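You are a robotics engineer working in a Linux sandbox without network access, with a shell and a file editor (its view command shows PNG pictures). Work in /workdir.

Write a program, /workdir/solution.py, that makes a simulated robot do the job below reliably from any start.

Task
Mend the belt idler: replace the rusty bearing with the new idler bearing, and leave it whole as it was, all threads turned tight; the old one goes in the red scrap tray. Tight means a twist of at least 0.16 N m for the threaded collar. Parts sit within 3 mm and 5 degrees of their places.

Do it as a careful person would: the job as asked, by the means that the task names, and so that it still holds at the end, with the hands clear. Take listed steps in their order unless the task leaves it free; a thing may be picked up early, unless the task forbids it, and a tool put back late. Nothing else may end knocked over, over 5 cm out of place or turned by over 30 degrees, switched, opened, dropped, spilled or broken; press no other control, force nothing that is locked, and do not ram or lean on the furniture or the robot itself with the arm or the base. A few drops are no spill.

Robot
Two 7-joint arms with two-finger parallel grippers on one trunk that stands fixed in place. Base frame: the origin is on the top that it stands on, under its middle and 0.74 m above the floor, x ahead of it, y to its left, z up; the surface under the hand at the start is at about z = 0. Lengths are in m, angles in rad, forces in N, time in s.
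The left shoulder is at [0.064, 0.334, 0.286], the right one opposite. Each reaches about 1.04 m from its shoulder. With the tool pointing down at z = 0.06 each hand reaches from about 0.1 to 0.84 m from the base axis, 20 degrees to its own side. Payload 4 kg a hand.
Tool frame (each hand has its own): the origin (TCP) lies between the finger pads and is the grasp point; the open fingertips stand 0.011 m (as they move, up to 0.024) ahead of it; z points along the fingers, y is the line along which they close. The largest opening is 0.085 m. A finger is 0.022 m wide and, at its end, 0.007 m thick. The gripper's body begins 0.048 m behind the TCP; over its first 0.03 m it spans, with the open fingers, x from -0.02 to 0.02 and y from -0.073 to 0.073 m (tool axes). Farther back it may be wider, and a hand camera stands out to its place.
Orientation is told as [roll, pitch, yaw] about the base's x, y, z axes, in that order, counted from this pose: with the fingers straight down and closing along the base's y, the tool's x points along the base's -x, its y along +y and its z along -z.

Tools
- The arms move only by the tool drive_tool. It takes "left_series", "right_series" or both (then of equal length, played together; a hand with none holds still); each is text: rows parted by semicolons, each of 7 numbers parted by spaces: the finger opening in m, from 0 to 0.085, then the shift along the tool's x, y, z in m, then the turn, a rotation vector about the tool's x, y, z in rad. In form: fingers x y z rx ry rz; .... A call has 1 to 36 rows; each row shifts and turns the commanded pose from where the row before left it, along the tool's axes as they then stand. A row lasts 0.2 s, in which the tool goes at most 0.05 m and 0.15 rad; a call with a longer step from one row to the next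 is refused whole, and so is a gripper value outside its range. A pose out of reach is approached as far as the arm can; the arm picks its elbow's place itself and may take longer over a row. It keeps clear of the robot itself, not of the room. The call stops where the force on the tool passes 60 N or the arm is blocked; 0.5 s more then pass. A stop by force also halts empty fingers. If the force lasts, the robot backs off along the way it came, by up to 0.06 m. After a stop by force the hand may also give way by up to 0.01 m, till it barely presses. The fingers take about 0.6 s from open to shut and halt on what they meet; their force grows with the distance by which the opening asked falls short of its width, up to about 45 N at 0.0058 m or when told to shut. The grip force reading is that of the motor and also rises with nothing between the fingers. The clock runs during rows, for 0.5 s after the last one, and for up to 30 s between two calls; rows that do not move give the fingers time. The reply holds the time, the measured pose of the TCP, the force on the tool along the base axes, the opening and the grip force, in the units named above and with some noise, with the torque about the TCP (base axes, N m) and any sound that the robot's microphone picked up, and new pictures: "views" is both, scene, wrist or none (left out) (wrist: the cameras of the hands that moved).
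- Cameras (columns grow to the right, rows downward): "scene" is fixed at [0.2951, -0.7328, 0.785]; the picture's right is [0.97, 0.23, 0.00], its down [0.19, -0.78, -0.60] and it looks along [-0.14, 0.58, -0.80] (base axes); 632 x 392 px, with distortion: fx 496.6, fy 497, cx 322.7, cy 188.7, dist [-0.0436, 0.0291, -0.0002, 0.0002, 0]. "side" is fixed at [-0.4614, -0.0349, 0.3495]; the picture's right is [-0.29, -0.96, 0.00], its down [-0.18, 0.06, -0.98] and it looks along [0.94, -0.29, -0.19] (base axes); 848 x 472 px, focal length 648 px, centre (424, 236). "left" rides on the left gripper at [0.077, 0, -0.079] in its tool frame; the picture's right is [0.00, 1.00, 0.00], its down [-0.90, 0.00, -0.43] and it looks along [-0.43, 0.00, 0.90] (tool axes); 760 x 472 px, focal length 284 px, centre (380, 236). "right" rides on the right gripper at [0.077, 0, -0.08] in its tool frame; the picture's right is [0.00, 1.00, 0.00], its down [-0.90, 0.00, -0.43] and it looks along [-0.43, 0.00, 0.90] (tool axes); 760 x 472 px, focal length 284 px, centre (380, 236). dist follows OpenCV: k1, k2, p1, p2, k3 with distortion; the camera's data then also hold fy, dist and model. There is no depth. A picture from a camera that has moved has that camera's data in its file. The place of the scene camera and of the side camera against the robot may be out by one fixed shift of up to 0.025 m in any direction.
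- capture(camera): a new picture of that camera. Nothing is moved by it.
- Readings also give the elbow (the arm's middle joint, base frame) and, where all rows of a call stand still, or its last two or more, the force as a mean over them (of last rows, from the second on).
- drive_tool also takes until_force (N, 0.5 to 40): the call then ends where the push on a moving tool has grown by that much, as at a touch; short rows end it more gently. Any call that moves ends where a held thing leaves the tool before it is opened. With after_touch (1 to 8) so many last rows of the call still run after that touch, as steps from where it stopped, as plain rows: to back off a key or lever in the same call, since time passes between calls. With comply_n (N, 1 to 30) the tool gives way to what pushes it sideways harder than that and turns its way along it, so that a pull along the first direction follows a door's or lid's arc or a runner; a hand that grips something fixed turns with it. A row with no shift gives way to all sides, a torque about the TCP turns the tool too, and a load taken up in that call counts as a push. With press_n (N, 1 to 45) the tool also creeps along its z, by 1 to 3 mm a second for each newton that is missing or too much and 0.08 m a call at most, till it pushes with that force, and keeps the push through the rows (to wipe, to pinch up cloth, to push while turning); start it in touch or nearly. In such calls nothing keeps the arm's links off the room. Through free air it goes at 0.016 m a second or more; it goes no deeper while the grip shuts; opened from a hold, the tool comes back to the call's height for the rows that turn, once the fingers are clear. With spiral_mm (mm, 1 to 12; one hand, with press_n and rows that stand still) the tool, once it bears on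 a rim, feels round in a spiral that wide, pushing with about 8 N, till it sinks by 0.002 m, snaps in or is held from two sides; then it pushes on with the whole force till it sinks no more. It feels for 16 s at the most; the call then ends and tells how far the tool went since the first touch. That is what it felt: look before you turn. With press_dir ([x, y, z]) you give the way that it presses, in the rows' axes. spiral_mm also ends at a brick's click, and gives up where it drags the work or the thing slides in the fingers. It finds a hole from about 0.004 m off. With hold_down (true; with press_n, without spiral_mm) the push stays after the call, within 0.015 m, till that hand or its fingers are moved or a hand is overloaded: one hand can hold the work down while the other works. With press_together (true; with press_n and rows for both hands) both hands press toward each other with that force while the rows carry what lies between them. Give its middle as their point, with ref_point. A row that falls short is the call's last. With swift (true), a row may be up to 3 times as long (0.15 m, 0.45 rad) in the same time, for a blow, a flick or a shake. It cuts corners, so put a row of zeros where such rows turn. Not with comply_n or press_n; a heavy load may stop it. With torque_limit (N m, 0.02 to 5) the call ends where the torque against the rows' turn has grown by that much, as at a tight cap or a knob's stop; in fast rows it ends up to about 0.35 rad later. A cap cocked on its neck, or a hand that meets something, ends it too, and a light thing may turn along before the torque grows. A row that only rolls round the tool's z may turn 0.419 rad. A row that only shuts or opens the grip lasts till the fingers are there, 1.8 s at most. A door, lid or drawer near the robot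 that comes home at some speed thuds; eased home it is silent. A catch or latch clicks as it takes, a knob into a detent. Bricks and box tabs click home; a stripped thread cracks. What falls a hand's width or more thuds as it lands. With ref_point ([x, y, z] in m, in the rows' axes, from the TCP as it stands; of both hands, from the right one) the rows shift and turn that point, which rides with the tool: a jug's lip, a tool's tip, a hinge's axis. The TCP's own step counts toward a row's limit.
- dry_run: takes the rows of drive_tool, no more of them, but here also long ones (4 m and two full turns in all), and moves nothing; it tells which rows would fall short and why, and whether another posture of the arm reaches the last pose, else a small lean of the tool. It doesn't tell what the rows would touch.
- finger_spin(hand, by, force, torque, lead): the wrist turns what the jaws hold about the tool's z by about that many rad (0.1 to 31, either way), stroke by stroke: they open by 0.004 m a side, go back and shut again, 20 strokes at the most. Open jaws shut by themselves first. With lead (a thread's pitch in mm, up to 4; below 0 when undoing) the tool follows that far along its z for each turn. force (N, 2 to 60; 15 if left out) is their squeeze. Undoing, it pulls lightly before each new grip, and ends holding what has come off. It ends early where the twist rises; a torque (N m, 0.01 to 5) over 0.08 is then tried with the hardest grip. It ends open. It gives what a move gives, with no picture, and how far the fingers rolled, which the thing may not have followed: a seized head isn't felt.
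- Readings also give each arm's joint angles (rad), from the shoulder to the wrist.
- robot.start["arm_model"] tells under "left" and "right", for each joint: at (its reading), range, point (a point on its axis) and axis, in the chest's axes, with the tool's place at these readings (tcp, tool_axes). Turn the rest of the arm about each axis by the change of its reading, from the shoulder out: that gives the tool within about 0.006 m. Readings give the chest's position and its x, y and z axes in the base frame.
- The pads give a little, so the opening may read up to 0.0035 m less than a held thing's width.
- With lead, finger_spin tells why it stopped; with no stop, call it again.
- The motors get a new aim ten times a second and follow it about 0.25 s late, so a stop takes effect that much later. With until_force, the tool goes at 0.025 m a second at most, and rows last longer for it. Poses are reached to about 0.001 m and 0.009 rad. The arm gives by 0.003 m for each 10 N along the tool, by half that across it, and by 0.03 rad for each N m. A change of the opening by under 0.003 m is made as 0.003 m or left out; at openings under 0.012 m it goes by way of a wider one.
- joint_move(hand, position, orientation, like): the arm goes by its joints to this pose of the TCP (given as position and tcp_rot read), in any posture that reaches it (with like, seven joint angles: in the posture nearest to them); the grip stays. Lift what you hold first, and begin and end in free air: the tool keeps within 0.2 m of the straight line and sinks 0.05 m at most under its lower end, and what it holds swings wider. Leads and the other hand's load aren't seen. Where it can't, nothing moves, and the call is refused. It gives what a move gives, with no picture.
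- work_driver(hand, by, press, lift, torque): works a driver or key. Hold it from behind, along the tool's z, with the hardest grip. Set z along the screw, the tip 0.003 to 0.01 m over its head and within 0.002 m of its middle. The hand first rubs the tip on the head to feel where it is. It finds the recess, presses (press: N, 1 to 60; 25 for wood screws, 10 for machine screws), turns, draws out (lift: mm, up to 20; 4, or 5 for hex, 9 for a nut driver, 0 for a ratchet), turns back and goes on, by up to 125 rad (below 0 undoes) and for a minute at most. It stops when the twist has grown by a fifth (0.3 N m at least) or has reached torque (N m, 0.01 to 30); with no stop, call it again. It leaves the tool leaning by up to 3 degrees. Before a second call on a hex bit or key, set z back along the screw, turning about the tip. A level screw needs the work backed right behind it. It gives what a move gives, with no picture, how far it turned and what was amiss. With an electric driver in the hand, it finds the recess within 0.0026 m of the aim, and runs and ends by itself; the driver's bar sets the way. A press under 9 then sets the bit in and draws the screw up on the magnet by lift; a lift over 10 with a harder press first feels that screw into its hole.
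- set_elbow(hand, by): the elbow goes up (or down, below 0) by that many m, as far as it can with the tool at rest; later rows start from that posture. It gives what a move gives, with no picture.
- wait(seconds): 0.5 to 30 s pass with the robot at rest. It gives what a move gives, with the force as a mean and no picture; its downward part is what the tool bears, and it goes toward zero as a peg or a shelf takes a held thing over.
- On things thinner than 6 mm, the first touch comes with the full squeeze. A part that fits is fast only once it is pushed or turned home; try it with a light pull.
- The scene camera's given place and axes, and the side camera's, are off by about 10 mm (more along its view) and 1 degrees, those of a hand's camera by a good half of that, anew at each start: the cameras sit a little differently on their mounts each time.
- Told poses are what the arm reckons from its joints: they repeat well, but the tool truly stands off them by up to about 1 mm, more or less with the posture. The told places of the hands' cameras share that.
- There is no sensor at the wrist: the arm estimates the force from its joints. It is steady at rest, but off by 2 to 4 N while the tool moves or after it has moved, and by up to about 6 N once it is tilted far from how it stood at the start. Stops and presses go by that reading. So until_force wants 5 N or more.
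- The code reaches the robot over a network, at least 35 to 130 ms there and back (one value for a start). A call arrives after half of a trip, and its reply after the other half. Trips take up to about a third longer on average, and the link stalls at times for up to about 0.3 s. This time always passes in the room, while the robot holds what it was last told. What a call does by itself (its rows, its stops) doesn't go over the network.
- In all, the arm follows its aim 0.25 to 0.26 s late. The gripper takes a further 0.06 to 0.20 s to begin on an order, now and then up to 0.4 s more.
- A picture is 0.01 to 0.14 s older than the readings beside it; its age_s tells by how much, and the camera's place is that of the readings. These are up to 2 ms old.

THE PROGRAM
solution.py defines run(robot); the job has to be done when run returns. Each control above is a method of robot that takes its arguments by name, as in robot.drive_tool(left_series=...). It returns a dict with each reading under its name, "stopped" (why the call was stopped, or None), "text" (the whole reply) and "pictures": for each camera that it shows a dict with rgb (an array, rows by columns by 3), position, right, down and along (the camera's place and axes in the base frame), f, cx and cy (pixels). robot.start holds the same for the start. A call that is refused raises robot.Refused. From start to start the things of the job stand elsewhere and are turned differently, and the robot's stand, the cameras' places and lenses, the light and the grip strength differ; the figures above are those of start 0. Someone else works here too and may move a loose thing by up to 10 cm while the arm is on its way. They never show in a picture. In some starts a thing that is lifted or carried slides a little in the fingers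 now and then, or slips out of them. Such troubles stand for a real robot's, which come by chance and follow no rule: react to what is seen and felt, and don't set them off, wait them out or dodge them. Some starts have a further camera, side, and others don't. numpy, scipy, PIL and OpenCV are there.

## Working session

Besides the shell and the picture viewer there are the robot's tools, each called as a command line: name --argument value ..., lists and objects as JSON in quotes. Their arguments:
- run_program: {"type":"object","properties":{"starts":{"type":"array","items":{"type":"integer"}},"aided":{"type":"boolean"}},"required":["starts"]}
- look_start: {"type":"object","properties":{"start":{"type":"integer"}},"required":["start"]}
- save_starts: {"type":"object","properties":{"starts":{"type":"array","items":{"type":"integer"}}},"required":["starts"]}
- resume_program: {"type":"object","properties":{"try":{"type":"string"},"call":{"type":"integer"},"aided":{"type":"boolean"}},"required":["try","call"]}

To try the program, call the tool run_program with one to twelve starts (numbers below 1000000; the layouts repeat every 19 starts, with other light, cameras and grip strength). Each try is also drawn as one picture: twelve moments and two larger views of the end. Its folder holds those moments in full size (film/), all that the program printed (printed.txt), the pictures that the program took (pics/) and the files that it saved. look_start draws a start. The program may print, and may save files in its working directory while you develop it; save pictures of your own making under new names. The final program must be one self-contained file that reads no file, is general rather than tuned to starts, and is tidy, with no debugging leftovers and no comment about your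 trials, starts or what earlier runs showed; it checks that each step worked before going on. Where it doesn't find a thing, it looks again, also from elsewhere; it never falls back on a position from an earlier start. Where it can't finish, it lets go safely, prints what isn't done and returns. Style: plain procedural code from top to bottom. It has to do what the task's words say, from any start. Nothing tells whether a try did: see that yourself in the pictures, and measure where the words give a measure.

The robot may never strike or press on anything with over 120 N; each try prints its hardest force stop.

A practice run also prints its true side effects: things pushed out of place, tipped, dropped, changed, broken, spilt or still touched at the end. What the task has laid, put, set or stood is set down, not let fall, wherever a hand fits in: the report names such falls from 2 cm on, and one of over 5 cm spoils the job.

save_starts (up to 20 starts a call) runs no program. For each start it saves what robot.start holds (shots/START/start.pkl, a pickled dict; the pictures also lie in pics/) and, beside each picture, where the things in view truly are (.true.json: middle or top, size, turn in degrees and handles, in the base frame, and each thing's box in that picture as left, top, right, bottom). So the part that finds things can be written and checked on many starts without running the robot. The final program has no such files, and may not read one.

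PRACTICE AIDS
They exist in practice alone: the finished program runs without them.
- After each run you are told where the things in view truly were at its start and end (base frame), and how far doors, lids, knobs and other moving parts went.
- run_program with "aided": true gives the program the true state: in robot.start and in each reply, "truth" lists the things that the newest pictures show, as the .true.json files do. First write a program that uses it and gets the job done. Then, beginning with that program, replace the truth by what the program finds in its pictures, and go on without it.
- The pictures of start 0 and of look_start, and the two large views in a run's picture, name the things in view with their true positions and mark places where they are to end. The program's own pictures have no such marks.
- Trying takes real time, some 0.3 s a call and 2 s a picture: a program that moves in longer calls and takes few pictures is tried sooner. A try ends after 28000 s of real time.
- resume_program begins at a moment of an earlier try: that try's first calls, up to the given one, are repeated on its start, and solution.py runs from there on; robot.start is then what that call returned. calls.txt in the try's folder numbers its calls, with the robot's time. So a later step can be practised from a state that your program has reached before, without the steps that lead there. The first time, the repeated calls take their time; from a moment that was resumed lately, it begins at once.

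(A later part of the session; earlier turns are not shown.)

run_program --starts '[19,20,21,22,23,24,25,26,27,28]' --aided true

```text
start 19: the program ran to its end; ended at 60 s after 66 calls; force stops 0; side effects: none; picture: runs/015_start19/film.png
truly, at the start (base frame, m): idler bearing middle [0.354, -0.392, 0.008], turned 55.0 degrees; idler pulley middle [0.226, -0.255, 0.064], turned -45.0 degrees; idler bearing middle [0.226, -0.255, 0.08], turned -45.0 degrees; threaded collar middle [0.226, -0.255, 0.095], turned -45.0 degrees; grease cap middle [0.226, -0.255, 0.111], turned -45.0 degrees; red scrap tray top [0.301, -0.197, 0.004], turned -62.0 degrees; leaflet middle [0.376, 0.016, 0.133], turned -43.0 degrees; scrap tray middle [0.301, -0.197, 0.014], turned -62.0 degrees
truly, at the end (base frame, m): idler bearing middle [0.354, -0.392, 0.008], turned 55.0 degrees; idler pulley middle [0.226, -0.255, 0.064], turned -45.0 degrees; idler bearing middle [0.226, -0.255, 0.08], turned -45.0 degrees; threaded collar middle [0.226, -0.255, 0.095], turned -45.0 degrees; grease cap middle [0.226, -0.255, 0.111], turned -45.0 degrees; red scrap tray top [0.301, -0.197, 0.004], turned -62.0 degrees; scrap tray middle [0.301, -0.197, 0.014], turned -62.0 degrees; leaflet middle [0.376, 0.016, 0.133], turned -43.0 degrees
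-0.28 elbow [ 0.16 -0.29  0.69]  
sv r t6.2 0.249 -0.160 0.360 1.953 0.005 w 1.12 swivel 0.08 elbow [ 0.04 -0.39  0.7 ]  
 roll l t8.9 0.250 0.160 0.360 2.387 -0.002 w 2.68 swivel 0.46 elbow [-0.05  0.26  0.69]  
sv l t9.8 0.251 0.160 0.360 2.391 0.002 w 2.68 swivel 0.46 elbow [-0.05  0.26  0.69]  
elbow l t11.8 0.250 0.160 0.360 2.393 0.002 w 2.96 swivel 0.18 elbow [-0.01  0.33  0.7 ]  
 roll r t14.4 0.250 -0.160 0.359 -2.380 -0.002 w 2.45 swivel 0.70 elbow [ 0.22 -0.47  0.65]  
sv r t15.2 0.250 -0.160 0.360 -2.395 0.000 w 2.44 swivel 0.69 elbow [ 0.22 -0.47  0.65]  
elbow r t17.4 0.250 -0.160 0.360 -2.395 0.000 w 2.92 swivel 0.22 elbow [ 0.08 -0.42  0.7 ]  
rest r t21.2 0.250 -0.500 0.360 2.412 0.005 w 2.29 swivel 0.85 elbow [-0.06 -0.54  0.63]  
cal l t24.2 0.227 -0.256 0.299 1.843 -0.003 w 3.38 swivel -0.24 elbow [0.22 0.05 0.56]  
 roll l t27.1 0.227 -0.256 0.300 -2.890 -0.003 w 4.56 swivel 0.14 elbow [0.11 0.04 0.58]  
cal l t28.1 0.229 -0.256 0.240 -2.887 0.002 w 4.54 swivel 0.16 elbow [0.1  0.03 0.58]  
 roll l t30.4 0.229 -0.256 0.240 -2.082 0.005 w 5.13 swivel 0.37 elbow [ 0.04 -0.    0.54]  
cal l t31.5 0.227 -0.255 0.165 -2.087 0.000 w 5.07 swivel 0.43 elbow [ 0.03 -0.02  0.53]  
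 roll l t34.3 0.228 -0.256 0.165 2.618 -0.003 w 4.01 swivel -0.10 elbow [0.18 0.04 0.57]  
cal l t35.2 0.227 -0.256 0.165 2.632 0.002 w 4.03 swivel -0.09 elbow [0.18 0.04 0.57]  
 roll l t38.1 0.228 -0.256 0.165 1.054 0.003 w 2.87 swivel -0.52 elbow [0.31 0.05 0.48]  
cal l t39.0 0.228 -0.256 0.165 1.057 0.003 w 2.87 swivel -0.52 elbow [0.31 0.05 0.48]  
 roll l t42.4 0.228 -0.256 0.165 -0.513 0.004 w 1.36 swivel -0.58 elbow [0.33 0.04 0.44]  
cal l t43.2 0.228 -0.256 0.165 -0.511 -0.005 w 1.37 swivel -0.58 elbow [0.32 0.04 0.44]  
 roll l t45.6 0.228 -0.255 0.165 0.272 -0.007 w 1.99 swivel -0.42 elbow [0.27 0.05 0.52]  
cal l t46.8 0.228 -0.257 0.240 0.267 0.004 w 1.91 swivel -0.34 elbow [0.26 0.06 0.54]  
 roll l t48.7 0.229 -0.257 0.240 0.269 0.004 w 1.91 swivel -0.34 elbow [0.26 0.06 0.54]  
up l t49.5 0.228 -0.257 0.200 0.267 0.002 w 1.94 swivel -0.38 elbow [0.27 0.05 0.53]  
idler bearing l t53.0 0.316 -0.297 0.159 1.950 -0.002 w 3.31 swivel -0.17 elbow [0.26 0.01 0.48]  
 roll l t54.9 0.316 -0.297 0.160 1.948 0.000 w 3.31 swivel -0.17 elbow [0.26 0.01 0.48]  
up l t55.9 0.317 -0.297 0.200 1.948 0.007 w 3.28 swivel -0.14 elbow [0.25 0.01 0.49]  
scrap tray l t58.2 0.301 -0.198 0.161 1.990 -0.007 w 3.46 swivel -0.32 elbow [0.28 0.1  0.56]  
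real 41.13074970245361

start 20: the program ran to its end; ended at 53 s after 66 calls; force stops 0; side effects: none; picture: runs/015_start20/film.png
truly, at the start (base frame, m): idler bearing middle [0.27, 0.14, 0.008], turned -85.0 degrees; idler pulley middle [0.18, 0.11, 0.064], turned -90.0 degrees; idler bearing middle [0.18, 0.11, 0.08], turned -90.0 degrees; threaded collar middle [0.18, 0.11, 0.095], turned -90.0 degrees; grease cap middle [0.18, 0.11, 0.111], turned -90.0 degrees; red scrap tray top [0.13, -0.17, 0.004], turned -90.0 degrees; leaflet middle [0.489, 0.124, 0.133], turned -89.0 degrees; scrap tray middle [0.13, -0.17, 0.014], turned -90.0 degrees
truly, at the end (base frame, m): idler bearing middle [0.27, 0.14, 0.008], turned -85.0 degrees; idler pulley middle [0.18, 0.11, 0.064], turned -90.0 degrees; idler bearing middle [0.18, 0.11, 0.08], turned -90.0 degrees; threaded collar middle [0.18, 0.11, 0.095], turned -90.0 degrees; grease cap middle [0.18, 0.11, 0.111], turned -90.0 degrees; red scrap tray top [0.13, -0.17, 0.004], turned -90.0 degrees; scrap tray middle [0.13, -0.17, 0.014], turned -90.0 degrees; leaflet middle [0.489, 0.124, 0.133], turned -89.0 degrees
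  
sv l t5.2 0.249 0.160 0.359 -1.955 -0.002 w 5.15 swivel -0.07 elbow [0.04 0.39 0.7 ]  
 roll r t7.7 0.250 -0.160 0.360 -2.391 -0.004 w 3.67 swivel -0.53 elbow [-0.06 -0.23  0.68]  
sv r t8.4 0.250 -0.160 0.360 -2.391 0.005 w 3.68 swivel -0.54 elbow [-0.06 -0.23  0.68]  
elbow r t9.9 0.250 -0.161 0.360 -2.391 0.005 w 3.48 swivel -0.34 elbow [-0.04 -0.29  0.69]  
 roll l t12.1 0.250 0.160 0.360 2.386 -0.003 w 3.80 swivel -0.66 elbow [0.21 0.47 0.65]  
sv l t12.9 0.250 0.159 0.360 2.389 0.005 w 3.80 swivel -0.66 elbow [0.21 0.47 0.65]  
elbow l t15.4 0.250 0.159 0.360 2.391 0.003 w 3.27 swivel -0.13 elbow [0.06 0.41 0.7 ]  
rest l t18.2 0.250 0.501 0.361 -2.412 -0.004 w 3.82 swivel -0.68 elbow [-0.06  0.49  0.65]  
cal r t21.4 0.182 0.109 0.302 -1.824 0.005 w 2.71 swivel 0.44 elbow [ 0.24 -0.2   0.64]  
 roll r t24.9 0.181 0.110 0.301 -0.269 0.007 w 4.02 swivel 0.68 elbow [ 0.32 -0.18  0.58]  
cal r t25.8 0.182 0.108 0.239 -0.269 0.002 w 3.95 swivel 0.75 elbow [ 0.33 -0.16  0.56]  
 roll r t28.0 0.182 0.109 0.240 0.538 0.004 w 4.65 swivel 0.86 elbow [ 0.36 -0.15  0.51]  
cal r t29.1 0.182 0.108 0.165 0.532 -0.002 w 4.57 swivel 0.93 elbow [ 0.38 -0.13  0.48]  
 roll r t31.5 0.182 0.109 0.166 -1.049 -0.002 w 3.66 swivel 0.27 elbow [ 0.19 -0.15  0.65]  
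cal r t32.3 0.182 0.109 0.164 -1.037 -0.003 w 3.67 swivel 0.27 elbow [ 0.19 -0.15  0.64]  
 roll r t34.8 0.181 0.109 0.165 -2.608 0.000 w 2.77 swivel -0.41 elbow [ 0.02 -0.1   0.64]  
cal r t35.6 0.182 0.109 0.165 -2.606 0.002 w 2.77 swivel -0.40 elbow [ 0.02 -0.11  0.64]  
 roll r t38.3 0.182 0.109 0.165 2.100 0.000 w 1.49 swivel -0.70 elbow [-0.06 -0.06  0.59]  
cal r t39.1 0.183 0.108 0.165 2.101 0.000 w 1.49 swivel -0.70 elbow [-0.05 -0.06  0.59]  
 roll r t41.2 0.182 0.109 0.165 2.890 0.003 w 1.91 swivel -0.33 elbow [ 0.04 -0.11  0.65]  
cal r t42.1 0.182 0.108 0.241 2.885 0.004 w 1.84 swivel -0.27 elbow [ 0.04 -0.15  0.66]  
 roll r t43.9 0.182 0.109 0.240 2.885 0.004 w 1.84 swivel -0.27 elbow [ 0.04 -0.15  0.66]  
up r t44.7 0.182 0.109 0.200 2.883 -0.005 w 1.88 swivel -0.30 elbow [ 0.04 -0.13  0.66]  
idler bearing r t47.5 0.270 0.141 0.160 -1.983 -0.002 w 3.27 swivel -0.13 elbow [ 0.13 -0.1   0.63]  
 roll r t49.1 0.270 0.141 0.160 -1.984 -0.002 w 3.27 swivel -0.13 elbow [ 0.14 -0.1   0.63]  
up r t50.0 0.270 0.140 0.200 -1.984 0.002 w 3.26 swivel -0.13 elbow [ 0.13 -0.11  0.64]  
scrap tray r t52.2 0.165 -0.084 0.160 -1.953 0.000 w 3.24 swivel -0.09 elbow [ 0.08 -0.28  0.7 ]  
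real 37.46334171295166

start 21: the program ran to its end; ended at 52 s after 66 calls; force stops 0; side effects: none; picture: runs/015_start21/film.png
truly, at the start (base frame, m): idler bearing middle [0.185, 0.092, 0.008], turned -72.0 degrees; idler pulley middle [0.18, 0.16, 0.064], turned -90.0 degrees; idler bearing middle [0.18, 0.16, 0.08], turned -90.0 degrees; threaded collar middle [0.18, 0.16, 0.095], turned -90.0 degrees; grease cap middle [0.18, 0.16, 0.111], turned -90.0 degrees; rusty bearing middle [0.18, 0.16, 0.048], turned -90.0 degrees; red scrap tray top [0.163, -0.078, 0.004], turned 110.0 degrees; leaflet middle [0.462, 0.213, 0.133], turned -81.0 degrees; scrap tray middle [0.163, -0.078, 0.014], turned 110.0 degrees
truly, at the end (base frame, m): idler bearing middle [0.185, 0.092, 0.008], turned -72.0 degrees; idler pulley middle [0.18, 0.16, 0.064], turned -90.0 degrees; idler bearing middle [0.18, 0.16, 0.08], turned -90.0 degrees; threaded collar middle [0.18, 0.16, 0.095], turned -90.0 degrees; grease cap middle [0.18, 0.16, 0.111], turned -90.0 degrees; rusty bearing middle [0.18, 0.16, 0.048], turned -90.0 degrees; red scrap tray top [0.163, -0.078, 0.004], turned 110.0 degrees; scrap tray middle [0.163, -0.078, 0.014], turned 110.0 degrees; leaflet middle [0.462, 0.213, 0.133], turned -81.0 degrees
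]  
sv l t5.6 0.249 0.160 0.360 -1.953 -0.002 w 5.07 swivel 0.01 elbow [0.02 0.38 0.7 ]  
 roll r t8.0 0.250 -0.160 0.359 -2.398 -0.005 w 3.53 swivel -0.40 elbow [-0.04 -0.27  0.69]  
sv r t8.7 0.250 -0.160 0.361 -2.386 0.004 w 3.56 swivel -0.41 elbow [-0.04 -0.27  0.69]  
elbow r t10.0 0.250 -0.160 0.360 -2.386 0.002 w 3.46 swivel -0.32 elbow [-0.03 -0.3   0.7 ]  
 roll l t12.3 0.249 0.160 0.359 2.386 -0.003 w 3.62 swivel -0.48 elbow [0.15 0.46 0.68]  
sv l t13.1 0.251 0.160 0.360 2.391 0.005 w 3.62 swivel -0.48 elbow [0.15 0.46 0.68]  
elbow l t15.5 0.251 0.160 0.360 2.391 0.005 w 3.23 swivel -0.09 elbow [0.05 0.4  0.7 ]  
rest l t18.5 0.249 0.500 0.360 -2.412 -0.007 w 3.68 swivel -0.55 elbow [-0.06  0.45  0.67]  
cal r t21.2 0.181 0.159 0.299 -1.798 -0.003 w 2.73 swivel 0.42 elbow [ 0.25 -0.15  0.62]  
 roll r t24.1 0.181 0.159 0.300 -0.237 0.000 w 4.09 swivel 0.61 elbow [ 0.3  -0.13  0.57]  
cal r t25.0 0.182 0.158 0.239 -0.246 -0.002 w 4.03 swivel 0.67 elbow [ 0.32 -0.12  0.55]  
 roll r t27.2 0.182 0.159 0.239 0.560 -0.005 w 4.75 swivel 0.76 elbow [ 0.34 -0.11  0.51]  
cal r t28.3 0.181 0.159 0.165 0.557 0.000 w 4.68 swivel 0.82 elbow [ 0.36 -0.1   0.47]  
 roll r t30.8 0.182 0.159 0.165 -1.023 0.000 w 3.72 swivel 0.21 elbow [ 0.18 -0.12  0.63]  
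cal r t31.5 0.182 0.160 0.165 -1.009 0.003 w 3.72 swivel 0.21 elbow [ 0.18 -0.12  0.63]  
 roll r t34.1 0.181 0.159 0.165 -2.590 0.001 w 2.82 swivel -0.46 elbow [ 0.   -0.06  0.61]  
cal r t34.8 0.182 0.159 0.165 -2.583 0.002 w 2.82 swivel -0.46 elbow [ 0.   -0.06  0.61]  
 roll r t37.9 0.182 0.159 0.165 2.128 0.002 w 1.40 swivel -0.61 elbow [-0.04 -0.04  0.58]  
cal r t38.6 0.181 0.159 0.164 2.131 0.001 w 1.41 swivel -0.61 elbow [-0.04 -0.04  0.58]  
 roll r t40.6 0.182 0.160 0.164 2.916 -0.005 w 1.86 swivel -0.28 elbow [ 0.05 -0.08  0.63]  
cal r t41.6 0.181 0.158 0.241 2.903 0.003 w 1.80 swivel -0.23 elbow [ 0.05 -0.11  0.65]  
 roll r t43.2 0.182 0.158 0.240 2.903 0.003 w 1.80 swivel -0.23 elbow [ 0.05 -0.11  0.64]  
up r t43.9 0.182 0.158 0.201 2.901 0.002 w 1.82 swivel -0.25 elbow [ 0.05 -0.1   0.64]  
idler bearing r t46.7 0.184 0.092 0.160 -1.845 0.002 w 3.21 swivel -0.07 elbow [ 0.11 -0.14  0.66]  
 roll r t48.4 0.184 0.092 0.160 -1.843 0.002 w 3.22 swivel -0.07 elbow [ 0.11 -0.14  0.66]  
up r t49.3 0.184 0.092 0.200 -1.843 0.003 w 3.21 swivel -0.06 elbow [ 0.1  -0.17  0.67]  
scrap tray r t51.1 0.163 -0.078 0.161 -1.945 0.000 w 3.19 swivel -0.05 elbow [ 0.08 -0.27  0.7 ]  
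real 36.831275939941406

start 22: the program ran to its end; ended at 52 s after 66 calls; force stops 0; side effects: none; picture: runs/015_start22/film.png
truly, at the start (base frame, m): idler bearing middle [0.108, 0.06, 0.008], turned 18.0 degrees; idler pulley middle [0.18, 0.16, 0.064], turned -90.0 degrees; idler bearing middle [0.18, 0.16, 0.08], turned -90.0 degrees; threaded collar middle [0.18, 0.16, 0.095], turned -90.0 degrees; grease cap middle [0.18, 0.16, 0.111], turned -90.0 degrees; red scrap tray top [0.13, -0.12, 0.004], turned -90.0 degrees; leaflet middle [0.509, 0.075, 0.133], turned -92.0 degrees; scrap tray middle [0.13, -0.12, 0.014], turned -90.0 degrees
truly, at the end (base frame, m): idler bearing middle [0.108, 0.06, 0.008], turned 18.0 degrees; idler pulley middle [0.18, 0.16, 0.064], turned -90.0 degrees; idler bearing middle [0.18, 0.16, 0.08], turned -90.0 degrees; threaded collar middle [0.18, 0.16, 0.095], turned -90.0 degrees; grease cap middle [0.18, 0.16, 0.111], turned -90.0 degrees; red scrap tray top [0.13, -0.12, 0.004], turned -90.0 degrees; scrap tray middle [0.13, -0.12, 0.014], turned -90.0 degrees; leaflet middle [0.509, 0.075, 0.133], turned -92.0 degrees
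]  
sv l t5.5 0.248 0.160 0.361 -1.955 0.000 w 5.02 swivel 0.06 elbow [0.01 0.37 0.7 ]  
 roll r t7.9 0.250 -0.159 0.360 -2.393 -0.003 w 3.53 swivel -0.40 elbow [-0.04 -0.27  0.69]  
sv r t8.7 0.251 -0.160 0.360 -2.389 0.003 w 3.54 swivel -0.40 elbow [-0.04 -0.27  0.69]  
elbow r t9.9 0.251 -0.160 0.360 -2.389 0.003 w 3.44 swivel -0.30 elbow [-0.03 -0.3   0.7 ]  
 roll l t12.5 0.250 0.161 0.360 2.388 -0.004 w 3.49 swivel -0.35 elbow [0.11 0.44 0.69]  
sv l t13.2 0.249 0.160 0.360 2.386 0.002 w 3.49 swivel -0.35 elbow [0.11 0.44 0.69]  
elbow l t15.8 0.249 0.160 0.360 2.386 0.002 w 3.17 swivel -0.03 elbow [0.03 0.39 0.7 ]  
rest l t19.0 0.248 0.500 0.360 -2.409 0.002 w 3.51 swivel -0.37 elbow [-0.05  0.39  0.69]  
cal r t21.5 0.180 0.159 0.300 -1.803 -0.005 w 2.73 swivel 0.41 elbow [ 0.24 -0.15  0.62]  
 roll r t24.4 0.181 0.159 0.300 -0.238 0.007 w 4.10 swivel 0.61 elbow [ 0.3  -0.13  0.57]  
cal r t25.3 0.182 0.159 0.240 -0.241 -0.006 w 4.04 swivel 0.67 elbow [ 0.32 -0.12  0.55]  
 roll r t27.5 0.182 0.159 0.240 0.562 -0.003 w 4.75 swivel 0.76 elbow [ 0.34 -0.11  0.51]  
cal r t28.5 0.182 0.159 0.165 0.550 0.000 w 4.68 swivel 0.82 elbow [ 0.36 -0.1   0.48]  
 roll r t31.0 0.183 0.159 0.165 -1.019 -0.007 w 3.72 swivel 0.21 elbow [ 0.18 -0.12  0.63]  
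cal r t31.7 0.181 0.159 0.165 -1.007 0.003 w 3.73 swivel 0.21 elbow [ 0.18 -0.12  0.63]  
 roll r t34.3 0.181 0.159 0.165 -2.590 0.000 w 2.82 swivel -0.46 elbow [ 0.   -0.07  0.61]  
cal r t35.1 0.182 0.159 0.165 -2.578 -0.004 w 2.83 swivel -0.46 elbow [ 0.   -0.06  0.61]  
 roll r t38.1 0.183 0.159 0.165 2.126 0.002 w 1.39 swivel -0.60 elbow [-0.03 -0.04  0.58]  
cal r t38.9 0.182 0.159 0.165 2.128 0.002 w 1.39 swivel -0.60 elbow [-0.04 -0.04  0.58]  
 roll r t40.9 0.182 0.159 0.165 2.916 0.002 w 1.85 swivel -0.27 elbow [ 0.06 -0.09  0.63]  
cal r t41.8 0.181 0.158 0.240 2.906 -0.004 w 1.80 swivel -0.23 elbow [ 0.06 -0.11  0.65]  
 roll r t43.5 0.182 0.159 0.239 2.902 -0.005 w 1.80 swivel -0.23 elbow [ 0.06 -0.11  0.65]  
up r t44.2 0.182 0.159 0.200 2.903 0.004 w 1.80 swivel -0.24 elbow [ 0.06 -0.1   0.64]  
idler bearing r t47.4 0.108 0.059 0.160 -1.681 0.002 w 3.18 swivel -0.03 elbow [ 0.08 -0.18  0.68]  
 roll r t49.0 0.108 0.059 0.160 -1.682 0.000 w 3.18 swivel -0.03 elbow [ 0.08 -0.18  0.68]  
up r t50.0 0.108 0.060 0.200 -1.682 0.002 w 3.17 swivel -0.03 elbow [ 0.08 -0.2   0.68]  
scrap tray r t51.6 0.143 -0.076 0.160 -1.871 0.003 w 3.17 swivel -0.03 elbow [ 0.08 -0.28  0.7 ]  
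real 36.371159076690674

start 23: the program ran to its end; ended at 58 s after 71 calls; force stops 0; side effects: none; picture: runs/015_start23/film.png
truly, at the start (base frame, m): idler bearing middle [0.39, -0.238, 0.008], turned -131.0 degrees; idler pulley middle [0.226, -0.255, 0.064], turned -45.0 degrees; idler bearing middle [0.226, -0.255, 0.08], turned -45.0 degrees; threaded collar middle [0.226, -0.255, 0.095], turned -45.0 degrees; grease cap middle [0.226, -0.255, 0.111], turned -45.0 degrees; red scrap tray top [0.389, -0.488, 0.004], turned -45.0 degrees; leaflet middle [0.511, -0.129, 0.133], turned -39.0 degrees; scrap tray middle [0.389, -0.488, 0.014], turned -45.0 degrees
truly, at the end (base frame, m): idler bearing middle [0.39, -0.238, 0.008], turned -131.0 degrees; idler pulley middle [0.226, -0.255, 0.064], turned -45.0 degrees; idler bearing middle [0.226, -0.255, 0.08], turned -45.0 degrees; threaded collar middle [0.226, -0.255, 0.095], turned -45.0 degrees; grease cap middle [0.226, -0.255, 0.111], turned -45.0 degrees; red scrap tray top [0.389, -0.488, 0.004], turned -45.0 degrees; scrap tray middle [0.389, -0.488, 0.014], turned -45.0 degrees; leaflet middle [0.511, -0.129, 0.133], turned -39.0 degrees
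elbow [-0.05  0.25  0.68]  
sv l t9.4 0.250 0.160 0.360 2.391 0.000 w 2.67 swivel 0.47 elbow [-0.05  0.25  0.68]  
elbow l t11.1 0.250 0.160 0.360 2.391 0.002 w 2.90 swivel 0.24 elbow [-0.02  0.32  0.7 ]  
 roll r t13.5 0.250 -0.160 0.360 -2.388 0.002 w 2.72 swivel 0.42 elbow [ 0.13 -0.45  0.68]  
sv r t14.2 0.250 -0.160 0.360 -2.394 0.004 w 2.72 swivel 0.42 elbow [ 0.13 -0.45  0.68]  
elbow r t16.4 0.250 -0.160 0.361 -2.394 0.002 w 2.76 swivel 0.38 elbow [ 0.12 -0.45  0.68]  
rest r t19.3 0.251 -0.501 0.361 2.409 -0.004 w 2.12 swivel 1.02 elbow [-0.04 -0.59  0.6 ]  
cal l t22.8 0.228 -0.256 0.301 1.843 0.002 w 3.40 swivel -0.26 elbow [0.23 0.05 0.55]  
 roll l t26.2 0.227 -0.255 0.301 -2.880 -0.003 w 4.60 swivel 0.11 elbow [0.12 0.04 0.59]  
cal l t27.3 0.229 -0.256 0.239 -2.885 0.007 w 4.58 swivel 0.12 elbow [0.11 0.03 0.58]  
 roll l t29.2 0.228 -0.256 0.241 -2.084 0.000 w 5.15 swivel 0.34 elbow [0.05 0.   0.55]  
cal l t30.2 0.228 -0.256 0.165 -2.089 0.002 w 5.10 swivel 0.39 elbow [ 0.04 -0.01  0.53]  
 roll l t32.7 0.229 -0.256 0.165 2.620 0.002 w 4.06 swivel -0.14 elbow [0.2  0.04 0.56]  
cal l t33.4 0.227 -0.256 0.165 2.632 -0.003 w 4.07 swivel -0.14 elbow [0.2  0.04 0.56]  
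 roll l t36.1 0.227 -0.255 0.165 1.053 0.000 w 2.81 swivel -0.45 elbow [0.29 0.05 0.5 ]  
cal l t36.9 0.228 -0.256 0.165 1.056 0.000 w 2.81 swivel -0.45 elbow [0.29 0.05 0.5 ]  
 roll l t39.8 0.228 -0.256 0.165 -0.515 0.003 w 1.33 swivel -0.54 elbow [0.32 0.05 0.46]  
cal l t40.5 0.228 -0.257 0.166 -0.511 -0.002 w 1.33 swivel -0.54 elbow [0.31 0.04 0.46]  
 roll l t42.6 0.228 -0.257 0.166 0.270 -0.007 w 1.92 swivel -0.35 elbow [0.26 0.05 0.53]  
cal l t44.3 0.228 -0.256 0.239 0.269 0.002 w 1.86 swivel -0.30 elbow [0.24 0.06 0.55]  
 roll l t46.7 0.229 -0.256 0.240 0.269 0.002 w 1.86 swivel -0.30 elbow [0.24 0.06 0.55]  
up l t47.6 0.228 -0.255 0.200 0.269 0.000 w 1.89 swivel -0.32 elbow [0.25 0.06 0.54]  
idler bearing l t50.8 0.391 -0.240 0.160 2.090 -0.004 w 3.29 swivel -0.15 elbow [0.28 0.05 0.51]  
 roll l t52.4 0.390 -0.240 0.159 2.085 -0.003 w 3.29 swivel -0.15 elbow [0.28 0.05 0.51]  
idler bearing l t53.1 0.391 -0.238 0.131 2.094 0.007 w 3.31 swivel -0.16 elbow [0.29 0.05 0.51]  
 roll l t54.7 0.390 -0.237 0.130 2.094 0.005 w 3.31 swivel -0.16 elbow [0.29 0.05 0.51]  
up l t55.7 0.389 -0.237 0.201 2.095 0.002 w 3.28 swivel -0.13 elbow [0.28 0.06 0.52]  
scrap tray l t56.8 0.315 -0.298 0.159 1.946 -0.009 w 3.26 swivel -0.12 elbow [0.24 0.   0.48]  
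real 41.31269693374634

start 24: the program ran to its end; ended at 56 s after 68 calls; force stops 0; side effects: none; picture: runs/015_start24/film.png
truly, at the start (base frame, m): idler bearing middle [0.188, -0.327, 0.008], turned 77.0 degrees; idler pulley middle [0.226, -0.255, 0.064], turned -45.0 degrees; idler bearing middle [0.226, -0.255, 0.08], turned -45.0 degrees; threaded collar middle [0.226, -0.255, 0.095], turned -45.0 degrees; grease cap middle [0.226, -0.255, 0.111], turned -45.0 degrees; red scrap tray top [0.389, -0.488, 0.004], turned -45.0 degrees; leaflet middle [0.349, -0.082, 0.133], turned -32.0 degrees; scrap tray middle [0.389, -0.488, 0.014], turned -45.0 degrees
truly, at the end (base frame, m): idler bearing middle [0.188, -0.327, 0.008], turned 77.0 degrees; idler pulley middle [0.226, -0.255, 0.064], turned -45.0 degrees; idler bearing middle [0.226, -0.255, 0.08], turned -45.0 degrees; threaded collar middle [0.226, -0.255, 0.095], turned -45.0 degrees; grease cap middle [0.226, -0.255, 0.111], turned -45.0 degrees; red scrap tray top [0.389, -0.488, 0.004], turned -45.0 degrees; leaflet middle [0.349, -0.082, 0.133], turned -32.0 degrees; scrap tray middle [0.389, -0.488, 0.014], turned -45.0 degrees
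0.160 0.360 -2.395 0.000 w 3.01 swivel 0.13 elbow [ 0.06 -0.41  0.7 ]  
rest r t18.8 0.249 -0.500 0.360 2.411 -0.003 w 2.48 swivel 0.67 elbow [-0.06 -0.49  0.66]  
cal l t22.4 0.227 -0.255 0.299 1.836 -0.003 w 3.37 swivel -0.23 elbow [0.22 0.05 0.56]  
 roll l t25.8 0.227 -0.256 0.299 -2.883 -0.005 w 4.56 swivel 0.14 elbow [0.11 0.03 0.58]  
cal l t26.8 0.228 -0.256 0.240 -2.887 0.003 w 4.54 swivel 0.16 elbow [0.1  0.03 0.58]  
 roll l t28.9 0.228 -0.256 0.240 -2.089 0.002 w 5.12 swivel 0.38 elbow [ 0.04 -0.    0.54]  
cal l t29.9 0.229 -0.256 0.166 -2.080 0.002 w 5.07 swivel 0.43 elbow [ 0.03 -0.02  0.52]  
 roll l t32.6 0.229 -0.256 0.165 2.623 0.003 w 4.01 swivel -0.09 elbow [0.18 0.04 0.57]  
cal l t33.4 0.228 -0.256 0.166 2.625 -0.007 w 4.01 swivel -0.09 elbow [0.18 0.04 0.56]  
 roll l t36.1 0.227 -0.256 0.166 1.052 -0.002 w 2.87 swivel -0.52 elbow [0.31 0.05 0.48]  
cal l t36.9 0.228 -0.256 0.164 1.065 -0.002 w 2.88 swivel -0.51 elbow [0.31 0.05 0.48]  
 roll l t39.9 0.228 -0.256 0.165 -0.518 0.002 w 1.35 swivel -0.57 elbow [0.32 0.04 0.44]  
cal l t40.7 0.228 -0.256 0.165 -0.514 0.001 w 1.36 swivel -0.57 elbow [0.32 0.04 0.44]  
 roll l t42.8 0.228 -0.256 0.165 0.274 -0.002 w 1.98 swivel -0.41 elbow [0.27 0.05 0.52]  
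cal l t43.9 0.228 -0.256 0.240 0.260 0.002 w 1.91 swivel -0.35 elbow [0.26 0.06 0.54]  
 roll l t45.5 0.228 -0.256 0.240 0.261 0.002 w 1.91 swivel -0.35 elbow [0.26 0.06 0.54]  
up l t46.4 0.228 -0.256 0.200 0.260 0.002 w 1.94 swivel -0.38 elbow [0.27 0.05 0.53]  
idler bearing DRY [ 0.188 -0.327  0.16   1.756  0.   ] left hand would fall short: row 3 (row 3: the arm would meet the other arm; short by 0.012 m and 0.192 rad; no clear posture reaches the last pose from here; it does with the tool turned by [-0.209, 0.14, 0.0] rad about the base axes)
idler bearing DRY [ 0.188 -0.327  0.16   0.815  0.   ] left hand would fall short: row 1, 2 (row 1: the arm would meet the other arm; short by 0.014 m and 0.087 rad; no clear posture reaches the last pose from here; it does with the tool turned by [-0.192, 0.175, 0.0] rad about the base axes)
idler bearing l t50.7 0.188 -0.327 0.161 2.721 0.004 w 4.25 swivel -0.14 elbow [ 0.18 -0.01  0.5 ]  
 roll l t52.3 0.188 -0.327 0.161 2.717 0.004 w 4.25 swivel -0.14 elbow [ 0.18 -0.01  0.5 ]  
up l t53.2 0.188 -0.327 0.200 2.716 -0.002 w 4.22 swivel -0.12 elbow [ 0.17 -0.01  0.5 ]  
scrap tray l t55.1 0.315 -0.298 0.161 1.944 -0.004 w 3.30 swivel -0.16 elbow [0.25 0.01 0.48]  
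real 40.792569398880005

start 25: the program ran to its end; ended at 50 s after 66 calls; force stops 0; side effects: none; picture: runs/015_start25/film.png
truly, at the start (base frame, m): idler bearing middle [0.116, -0.11, 0.008], turned -86.0 degrees; idler pulley middle [0.18, -0.04, 0.064], turned -90.0 degrees; idler bearing middle [0.18, -0.04, 0.08], turned -90.0 degrees; threaded collar middle [0.18, -0.04, 0.095], turned -90.0 degrees; grease cap middle [0.18, -0.04, 0.111], turned -90.0 degrees; red scrap tray top [0.298, -0.088, 0.004], turned 134.0 degrees; leaflet middle [0.504, -0.013, 0.133], turned -91.0 degrees; scrap tray middle [0.298, -0.088, 0.014], turned 134.0 degrees
truly, at the end (base frame, m): idler bearing middle [0.116, -0.11, 0.008], turned -86.0 degrees; idler pulley middle [0.18, -0.04, 0.064], turned -90.0 degrees; idler bearing middle [0.18, -0.04, 0.08], turned -90.0 degrees; threaded collar middle [0.18, -0.04, 0.095], turned -90.0 degrees; grease cap middle [0.18, -0.04, 0.111], turned -90.0 degrees; red scrap tray top [0.298, -0.088, 0.004], turned 134.0 degrees; scrap tray middle [0.298, -0.088, 0.014], turned 134.0 degrees; leaflet middle [0.504, -0.013, 0.133], turned -91.0 degrees
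vel 0.71 elbow [ 0.15 -0.53  0.64]  
sv r t3.5 0.250 -0.160 0.361 -0.446 -0.002 w 4.82 swivel 0.27 elbow [ 0.09 -0.43  0.69]  
 roll l t5.8 0.250 0.160 0.360 2.398 -0.004 w 2.51 swivel 0.64 elbow [-0.06  0.2   0.67]  
sv l t6.6 0.250 0.160 0.360 2.388 0.005 w 2.50 swivel 0.64 elbow [-0.06  0.2   0.67]  
elbow l t8.2 0.250 0.161 0.360 2.386 0.005 w 2.80 swivel 0.34 elbow [-0.04  0.29  0.69]  
 roll r t10.7 0.251 -0.160 0.361 -2.396 -0.002 w 3.22 swivel -0.09 elbow [ 0.01 -0.36  0.7 ]  
sv r t11.5 0.249 -0.160 0.360 -2.391 -0.002 w 3.23 swivel -0.09 elbow [ 0.01 -0.36  0.7 ]  
elbow r t12.4 0.249 -0.160 0.360 -2.391 -0.002 w 3.23 swivel -0.09 elbow [ 0.01 -0.36  0.7 ]  
rest r t15.5 0.251 -0.500 0.359 2.417 0.002 w 3.04 swivel 0.10 elbow [-0.01 -0.32  0.7 ]  
cal l t18.3 0.182 -0.040 0.300 1.869 0.000 w 3.57 swivel -0.44 elbow [0.23 0.27 0.67]  
 roll l t21.8 0.180 -0.041 0.300 -2.852 0.000 w 4.69 swivel 0.01 elbow [0.09 0.25 0.7 ]  
cal l t22.8 0.183 -0.041 0.239 -2.857 0.002 w 4.68 swivel 0.00 elbow [0.1  0.23 0.69]  
 roll l t24.9 0.183 -0.040 0.239 -2.049 -0.001 w 5.29 swivel 0.20 elbow [0.05 0.21 0.69]  
cal l t25.9 0.182 -0.041 0.165 -2.054 -0.002 w 5.22 swivel 0.28 elbow [0.06 0.17 0.67]  
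 roll l t28.4 0.182 -0.041 0.166 2.655 0.005 w 4.28 swivel -0.36 elbow [0.2  0.21 0.66]  
cal l t29.2 0.182 -0.041 0.164 2.658 0.000 w 4.27 swivel -0.34 elbow [0.2  0.21 0.66]  
 roll l t31.9 0.183 -0.041 0.164 1.091 0.004 w 3.25 swivel -0.89 elbow [0.36 0.21 0.56]  
cal l t32.7 0.181 -0.041 0.165 1.093 -0.003 w 3.26 swivel -0.90 elbow [0.35 0.21 0.56]  
 roll l t35.6 0.181 -0.041 0.166 -0.494 -0.007 w 1.88 swivel -1.11 elbow [0.41 0.18 0.47]  
cal l t36.4 0.183 -0.041 0.165 -0.482 0.005 w 1.88 swivel -1.10 elbow [0.41 0.18 0.46]  
 roll l t38.4 0.181 -0.041 0.165 0.305 0.002 w 2.34 swivel -0.77 elbow [0.32 0.21 0.6 ]  
cal l t39.5 0.183 -0.040 0.240 0.302 0.004 w 2.23 swivel -0.66 elbow [0.3  0.24 0.62]  
 roll l t41.2 0.183 -0.040 0.239 0.302 0.002 w 2.23 swivel -0.67 elbow [0.29 0.24 0.62]  
up l t41.9 0.182 -0.041 0.200 0.302 0.002 w 2.29 swivel -0.72 elbow [0.31 0.23 0.61]  
idler bearing l t44.6 0.116 -0.109 0.160 1.690 -0.004 w 3.62 swivel -0.48 elbow [0.22 0.14 0.63]  
 roll l t46.3 0.116 -0.110 0.160 1.686 0.000 w 3.62 swivel -0.48 elbow [0.22 0.14 0.63]  
up l t47.1 0.117 -0.109 0.200 1.686 0.000 w 3.58 swivel -0.44 elbow [0.21 0.16 0.64]  
scrap tray l t48.9 0.298 -0.088 0.159 2.077 0.000 w 3.55 swivel -0.41 elbow [0.28 0.19 0.62]  
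real 34.4627845287323

start 26: the program ran to its end; ended at 57 s after 71 calls; force stops 0; side effects: none; picture: runs/015_start26/film.png
truly, at the start (base frame, m): idler bearing middle [0.467, -0.32, 0.008], turned -111.0 degrees; idler pulley middle [0.226, -0.255, 0.064], turned -45.0 degrees; idler bearing middle [0.226, -0.255, 0.08], turned -45.0 degrees; threaded collar middle [0.226, -0.255, 0.095], turned -45.0 degrees; grease cap middle [0.226, -0.255, 0.111], turned -45.0 degrees; red scrap tray top [0.287, -0.392, 0.004], turned 138.0 degrees; leaflet middle [0.385, -0.029, 0.133], turned -34.0 degrees; scrap tray middle [0.287, -0.392, 0.014], turned 138.0 degrees
truly, at the end (base frame, m): idler bearing middle [0.467, -0.32, 0.008], turned -111.0 degrees; idler pulley middle [0.226, -0.255, 0.064], turned -45.0 degrees; idler bearing middle [0.226, -0.255, 0.08], turned -45.0 degrees; threaded collar middle [0.226, -0.255, 0.095], turned -45.0 degrees; grease cap middle [0.226, -0.255, 0.111], turned -45.0 degrees; red scrap tray top [0.287, -0.392, 0.004], turned 138.0 degrees; scrap tray middle [0.287, -0.392, 0.014], turned 138.0 degrees; leaflet middle [0.385, -0.029, 0.133], turned -34.0 degrees
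-0.04  0.26  0.69]  
sv l t9.0 0.250 0.160 0.360 2.391 0.000 w 2.71 swivel 0.43 elbow [-0.05  0.26  0.69]  
elbow l t11.4 0.250 0.160 0.360 2.389 0.002 w 3.03 swivel 0.11 elbow [0.   0.35 0.7 ]  
 roll r t13.9 0.250 -0.160 0.360 -2.386 0.002 w 2.72 swivel 0.42 elbow [ 0.13 -0.45  0.68]  
sv r t14.7 0.250 -0.160 0.359 -2.389 0.000 w 2.72 swivel 0.42 elbow [ 0.13 -0.45  0.68]  
elbow r t16.4 0.250 -0.160 0.359 -2.389 0.000 w 2.96 swivel 0.18 elbow [ 0.07 -0.41  0.7 ]  
rest r t20.0 0.249 -0.500 0.361 2.412 0.002 w 2.36 swivel 0.78 elbow [-0.06 -0.52  0.64]  
cal l t23.2 0.227 -0.257 0.301 1.838 0.002 w 3.31 swivel -0.17 elbow [0.2  0.06 0.57]  
 roll l t25.8 0.227 -0.257 0.300 -2.880 0.003 w 4.51 swivel 0.20 elbow [0.09 0.03 0.57]  
cal l t26.8 0.228 -0.256 0.240 -2.892 -0.007 w 4.46 swivel 0.23 elbow [0.09 0.02 0.57]  
 roll l t28.9 0.229 -0.256 0.240 -2.082 -0.002 w 5.09 swivel 0.41 elbow [ 0.04 -0.01  0.54]  
cal l t30.0 0.227 -0.255 0.164 -2.087 0.003 w 5.04 swivel 0.46 elbow [ 0.02 -0.02  0.51]  
 roll l t32.5 0.228 -0.256 0.165 2.618 -0.002 w 3.97 swivel -0.05 elbow [0.17 0.04 0.57]  
cal l t33.3 0.228 -0.255 0.165 2.630 -0.002 w 3.98 swivel -0.05 elbow [0.17 0.04 0.57]  
 roll l t35.9 0.228 -0.256 0.164 1.054 0.005 w 2.88 swivel -0.52 elbow [0.31 0.05 0.47]  
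cal l t36.6 0.226 -0.257 0.166 1.054 -0.002 w 2.88 swivel -0.53 elbow [0.31 0.05 0.47]  
 roll l t39.6 0.226 -0.256 0.165 -0.511 -0.004 w 1.38 swivel -0.58 elbow [0.32 0.04 0.44]  
cal l t40.4 0.228 -0.256 0.165 -0.516 0.004 w 1.36 swivel -0.58 elbow [0.32 0.04 0.44]  
 roll l t42.5 0.229 -0.256 0.165 0.272 0.005 w 1.98 swivel -0.41 elbow [0.28 0.05 0.51]  
cal l t43.4 0.228 -0.256 0.240 0.267 0.004 w 1.92 swivel -0.35 elbow [0.26 0.06 0.54]  
 roll l t45.0 0.227 -0.256 0.240 0.267 0.002 w 1.92 swivel -0.35 elbow [0.26 0.06 0.54]  
up l t45.8 0.228 -0.256 0.200 0.258 -0.007 w 1.94 swivel -0.39 elbow [0.27 0.05 0.53]  
idler bearing l t49.3 0.421 -0.243 0.159 2.131 -0.003 w 3.32 swivel -0.17 elbow [0.31 0.05 0.48]  
 roll l t51.0 0.420 -0.244 0.159 2.121 -0.004 w 3.31 swivel -0.17 elbow [0.31 0.05 0.48]  
idler bearing l t51.9 0.420 -0.245 0.130 2.121 -0.004 w 3.33 swivel -0.19 elbow [0.32 0.05 0.47]  
 roll l t53.5 0.420 -0.245 0.130 2.119 -0.004 w 3.33 swivel -0.19 elbow [0.31 0.05 0.47]  
up l t54.5 0.421 -0.245 0.200 2.121 0.006 w 3.27 swivel -0.13 elbow [0.3  0.05 0.48]  
scrap tray l t56.2 0.263 -0.316 0.160 1.869 0.000 w 3.33 swivel -0.18 elbow [ 0.23 -0.    0.48]  
real 39.707977056503296

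start 27: the program ran to its end; ended at 51 s after 66 calls; force stops 0; side effects: none; picture: runs/015_start27/film.png
truly, at the start (base frame, m): idler bearing middle [0.279, 0.104, 0.008], turned 141.0 degrees; idler pulley middle [0.18, 0.06, 0.064], turned -90.0 degrees; idler bearing middle [0.18, 0.06, 0.08], turned -90.0 degrees; threaded collar middle [0.18, 0.06, 0.095], turned -90.0 degrees; grease cap middle [0.18, 0.06, 0.111], turned -90.0 degrees; rusty bearing middle [0.18, 0.06, 0.048], turned -90.0 degrees; red scrap tray top [0.245, -0.136, 0.004], turned 20.0 degrees; leaflet middle [0.484, 0.135, 0.133], turned -92.0 degrees; scrap tray middle [0.245, -0.136, 0.014], turned 20.0 degrees
truly, at the end (base frame, m): idler bearing middle [0.279, 0.104, 0.008], turned 141.0 degrees; idler pulley middle [0.18, 0.06, 0.064], turned -90.0 degrees; idler bearing middle [0.18, 0.06, 0.08], turned -90.0 degrees; threaded collar middle [0.18, 0.06, 0.095], turned -90.0 degrees; grease cap middle [0.18, 0.06, 0.111], turned -90.0 degrees; rusty bearing middle [0.18, 0.06, 0.048], turned -90.0 degrees; red scrap tray top [0.245, -0.136, 0.004], turned 20.0 degrees; scrap tray middle [0.245, -0.136, 0.014], turned 20.0 degrees; leaflet middle [0.484, 0.135, 0.133], turned -92.0 degrees
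 l t3.5 0.250 0.160 0.360 0.447 -0.003 w 0.85 swivel 0.35 elbow [-0.04  0.29  0.69]  
 roll r t5.8 0.250 -0.160 0.360 -2.396 0.003 w 3.60 swivel -0.47 elbow [-0.05 -0.25  0.68]  
sv r t6.6 0.250 -0.160 0.360 -2.384 -0.005 w 3.61 swivel -0.46 elbow [-0.05 -0.26  0.69]  
elbow r t8.7 0.250 -0.160 0.360 -2.384 -0.005 w 3.34 swivel -0.19 elbow [-0.01 -0.33  0.7 ]  
 roll l t10.8 0.250 0.160 0.360 2.393 0.002 w 2.17 swivel 0.98 elbow [-0.05  0.1   0.62]  
sv l t11.6 0.250 0.160 0.360 2.386 0.002 w 2.16 swivel 0.98 elbow [-0.06  0.1   0.62]  
elbow l t13.9 0.250 0.161 0.360 2.386 -0.002 w 2.80 swivel 0.33 elbow [-0.03  0.29  0.7 ]  
rest l t16.9 0.250 0.500 0.359 -2.409 -0.005 w 3.10 swivel 0.04 elbow [0.02 0.29 0.7 ]  
cal r t19.5 0.183 0.059 0.301 -1.855 0.005 w 2.83 swivel 0.32 elbow [ 0.2  -0.25  0.68]  
 roll r t23.0 0.182 0.059 0.301 -0.295 0.000 w 3.94 swivel 0.77 elbow [ 0.33 -0.22  0.59]  
cal r t23.9 0.181 0.059 0.239 -0.299 -0.004 w 3.87 swivel 0.83 elbow [ 0.35 -0.21  0.57]  
 roll r t26.1 0.181 0.059 0.239 0.503 0.003 w 4.54 swivel 0.97 elbow [ 0.38 -0.18  0.51]  
cal r t27.2 0.182 0.059 0.166 0.498 -0.004 w 4.46 swivel 1.04 elbow [ 0.4  -0.17  0.48]  
 roll r t29.7 0.182 0.059 0.166 -1.074 0.002 w 3.61 swivel 0.32 elbow [ 0.19 -0.2   0.66]  
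cal r t30.4 0.182 0.059 0.164 -1.068 0.000 w 3.62 swivel 0.31 elbow [ 0.2  -0.19  0.66]  
 roll r t33.0 0.181 0.059 0.165 -2.644 -0.003 w 2.69 swivel -0.33 elbow [ 0.04 -0.15  0.66]  
cal r t33.7 0.182 0.059 0.165 -2.636 -0.004 w 2.70 swivel -0.33 elbow [ 0.04 -0.15  0.66]  
 roll r t36.5 0.182 0.059 0.165 2.070 0.000 w 1.60 swivel -0.81 elbow [-0.08 -0.08  0.6 ]  
cal r t37.2 0.182 0.059 0.165 2.075 0.002 w 1.60 swivel -0.81 elbow [-0.07 -0.08  0.6 ]  
 roll r t39.2 0.182 0.059 0.165 2.864 -0.003 w 2.00 swivel -0.42 elbow [ 0.02 -0.14  0.66]  
cal r t40.1 0.182 0.059 0.240 2.850 0.000 w 1.89 swivel -0.32 elbow [ 0.02 -0.18  0.68]  
 roll r t41.8 0.182 0.059 0.240 2.850 0.000 w 1.89 swivel -0.31 elbow [ 0.02 -0.18  0.68]  
up r t42.5 0.182 0.058 0.200 2.845 0.002 w 1.92 swivel -0.36 elbow [ 0.02 -0.16  0.67]  
idler bearing r t45.3 0.279 0.105 0.160 -2.030 -0.004 w 3.36 swivel -0.23 elbow [ 0.12 -0.1   0.64]  
 roll r t47.0 0.279 0.105 0.160 -2.023 -0.001 w 3.37 swivel -0.22 elbow [ 0.12 -0.11  0.64]  
up r t47.9 0.279 0.105 0.201 -2.022 0.003 w 3.34 swivel -0.20 elbow [ 0.11 -0.12  0.65]  
scrap tray r t50.0 0.244 -0.135 0.160 -2.319 0.003 w 3.28 swivel -0.15 elbow [ 0.08 -0.27  0.7 ]  
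real 35.04454278945923

start 28: the program ran to its end; ended at 49 s after 66 calls; force stops 0; side effects: none; picture: runs/015_start28/film.png
truly, at the start (base frame, m): idler bearing middle [0.087, -0.049, 0.008], turned -62.0 degrees; idler pulley middle [0.18, 0.06, 0.064], turned -90.0 degrees; idler bearing middle [0.18, 0.06, 0.08], turned -90.0 degrees; threaded collar middle [0.18, 0.06, 0.095], turned -90.0 degrees; grease cap middle [0.18, 0.06, 0.111], turned -90.0 degrees; red scrap tray top [0.308, -0.088, 0.004], turned -17.0 degrees; leaflet middle [0.505, 0.041, 0.133], turned -92.0 degrees; scrap tray middle [0.308, -0.088, 0.014], turned -17.0 degrees
truly, at the end (base frame, m): idler bearing middle [0.087, -0.049, 0.008], turned -62.0 degrees; idler pulley middle [0.18, 0.06, 0.064], turned -90.0 degrees; idler bearing middle [0.18, 0.06, 0.08], turned -90.0 degrees; threaded collar middle [0.18, 0.06, 0.095], turned -90.0 degrees; grease cap middle [0.18, 0.06, 0.111], turned -90.0 degrees; red scrap tray top [0.308, -0.088, 0.004], turned -17.0 degrees; scrap tray middle [0.308, -0.088, 0.014], turned -17.0 degrees; leaflet middle [0.505, 0.041, 0.133], turned -92.0 degrees

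sv l t3.7 0.249 0.161 0.360 0.448 -0.011 w 1.40 swivel -0.20 elbow [0.07 0.42 0.7 ]  
 roll r t5.8 0.250 -0.160 0.360 -2.398 0.002 w 3.95 swivel -0.82 elbow [-0.06 -0.15  0.64]  
sv r t6.6 0.250 -0.160 0.360 -2.384 0.000 w 3.96 swivel -0.81 elbow [-0.06 -0.15  0.64]  
elbow r t9.1 0.250 -0.160 0.360 -2.384 0.000 w 3.38 swivel -0.23 elbow [-0.02 -0.32  0.7 ]  
 roll l t11.6 0.250 0.160 0.360 2.391 0.002 w 3.18 swivel -0.04 elbow [0.04 0.39 0.7 ]  
sv l t12.4 0.250 0.160 0.360 2.389 0.002 w 3.18 swivel -0.04 elbow [0.04 0.39 0.7 ]  
elbow l t13.2 0.250 0.160 0.360 2.389 0.002 w 3.18 swivel -0.04 elbow [0.04 0.39 0.7 ]  
rest l t16.2 0.249 0.500 0.363 -2.412 0.004 w 3.76 swivel -0.62 elbow [-0.06  0.47  0.66]  
cal r t18.1 0.181 0.060 0.300 -1.857 -0.007 w 2.78 swivel 0.36 elbow [ 0.21 -0.24  0.67]  
 roll r t20.8 0.182 0.059 0.300 -0.293 0.000 w 3.96 swivel 0.75 elbow [ 0.33 -0.22  0.59]  
cal r t21.8 0.181 0.059 0.240 -0.299 -0.002 w 3.89 swivel 0.81 elbow [ 0.34 -0.21  0.57]  
 roll r t23.9 0.181 0.059 0.240 0.503 0.005 w 4.55 swivel 0.95 elbow [ 0.38 -0.18  0.52]  
cal r t25.0 0.182 0.059 0.165 0.497 -0.003 w 4.47 swivel 1.03 elbow [ 0.39 -0.17  0.48]  
 roll r t27.5 0.182 0.059 0.165 -1.073 -0.002 w 3.63 swivel 0.30 elbow [ 0.19 -0.19  0.66]  
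cal r t28.2 0.182 0.059 0.165 -1.070 -0.002 w 3.64 swivel 0.30 elbow [ 0.19 -0.19  0.66]  
 roll r t30.7 0.182 0.059 0.165 -2.637 0.002 w 2.71 swivel -0.34 elbow [ 0.04 -0.15  0.66]  
cal r t31.5 0.183 0.059 0.165 -2.636 0.000 w 2.71 swivel -0.34 elbow [ 0.04 -0.15  0.66]  
 roll r t34.2 0.182 0.059 0.165 2.061 0.002 w 1.54 swivel -0.76 elbow [-0.06 -0.09  0.61]  
cal r t34.9 0.182 0.059 0.165 2.077 -0.002 w 1.56 swivel -0.76 elbow [-0.06 -0.09  0.61]  
 roll r t37.0 0.182 0.059 0.166 2.861 -0.004 w 1.96 swivel -0.37 elbow [ 0.03 -0.14  0.66]  
cal r t38.0 0.182 0.058 0.239 2.849 0.003 w 1.84 swivel -0.27 elbow [ 0.03 -0.19  0.68]  
 roll r t39.5 0.182 0.059 0.239 2.849 0.003 w 1.85 swivel -0.28 elbow [ 0.03 -0.19  0.68]  
up r t40.3 0.182 0.059 0.199 2.850 -0.005 w 1.90 swivel -0.32 elbow [ 0.03 -0.16  0.67]  
idler bearing r t43.5 0.087 -0.048 0.161 -1.651 0.003 w 3.23 swivel -0.09 elbow [ 0.06 -0.26  0.7 ]  
 roll r t45.1 0.087 -0.048 0.161 -1.655 0.004 w 3.23 swivel -0.09 elbow [ 0.06 -0.26  0.7 ]  
up r t45.8 0.087 -0.049 0.200 -1.653 0.006 w 3.19 swivel -0.05 elbow [ 0.06 -0.3   0.7 ]  
scrap tray r t47.8 0.308 -0.089 0.159 -2.353 -0.007 w 3.45 swivel -0.31 elbow [ 0.11 -0.2   0.68]  
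real 33.68318271636963
```

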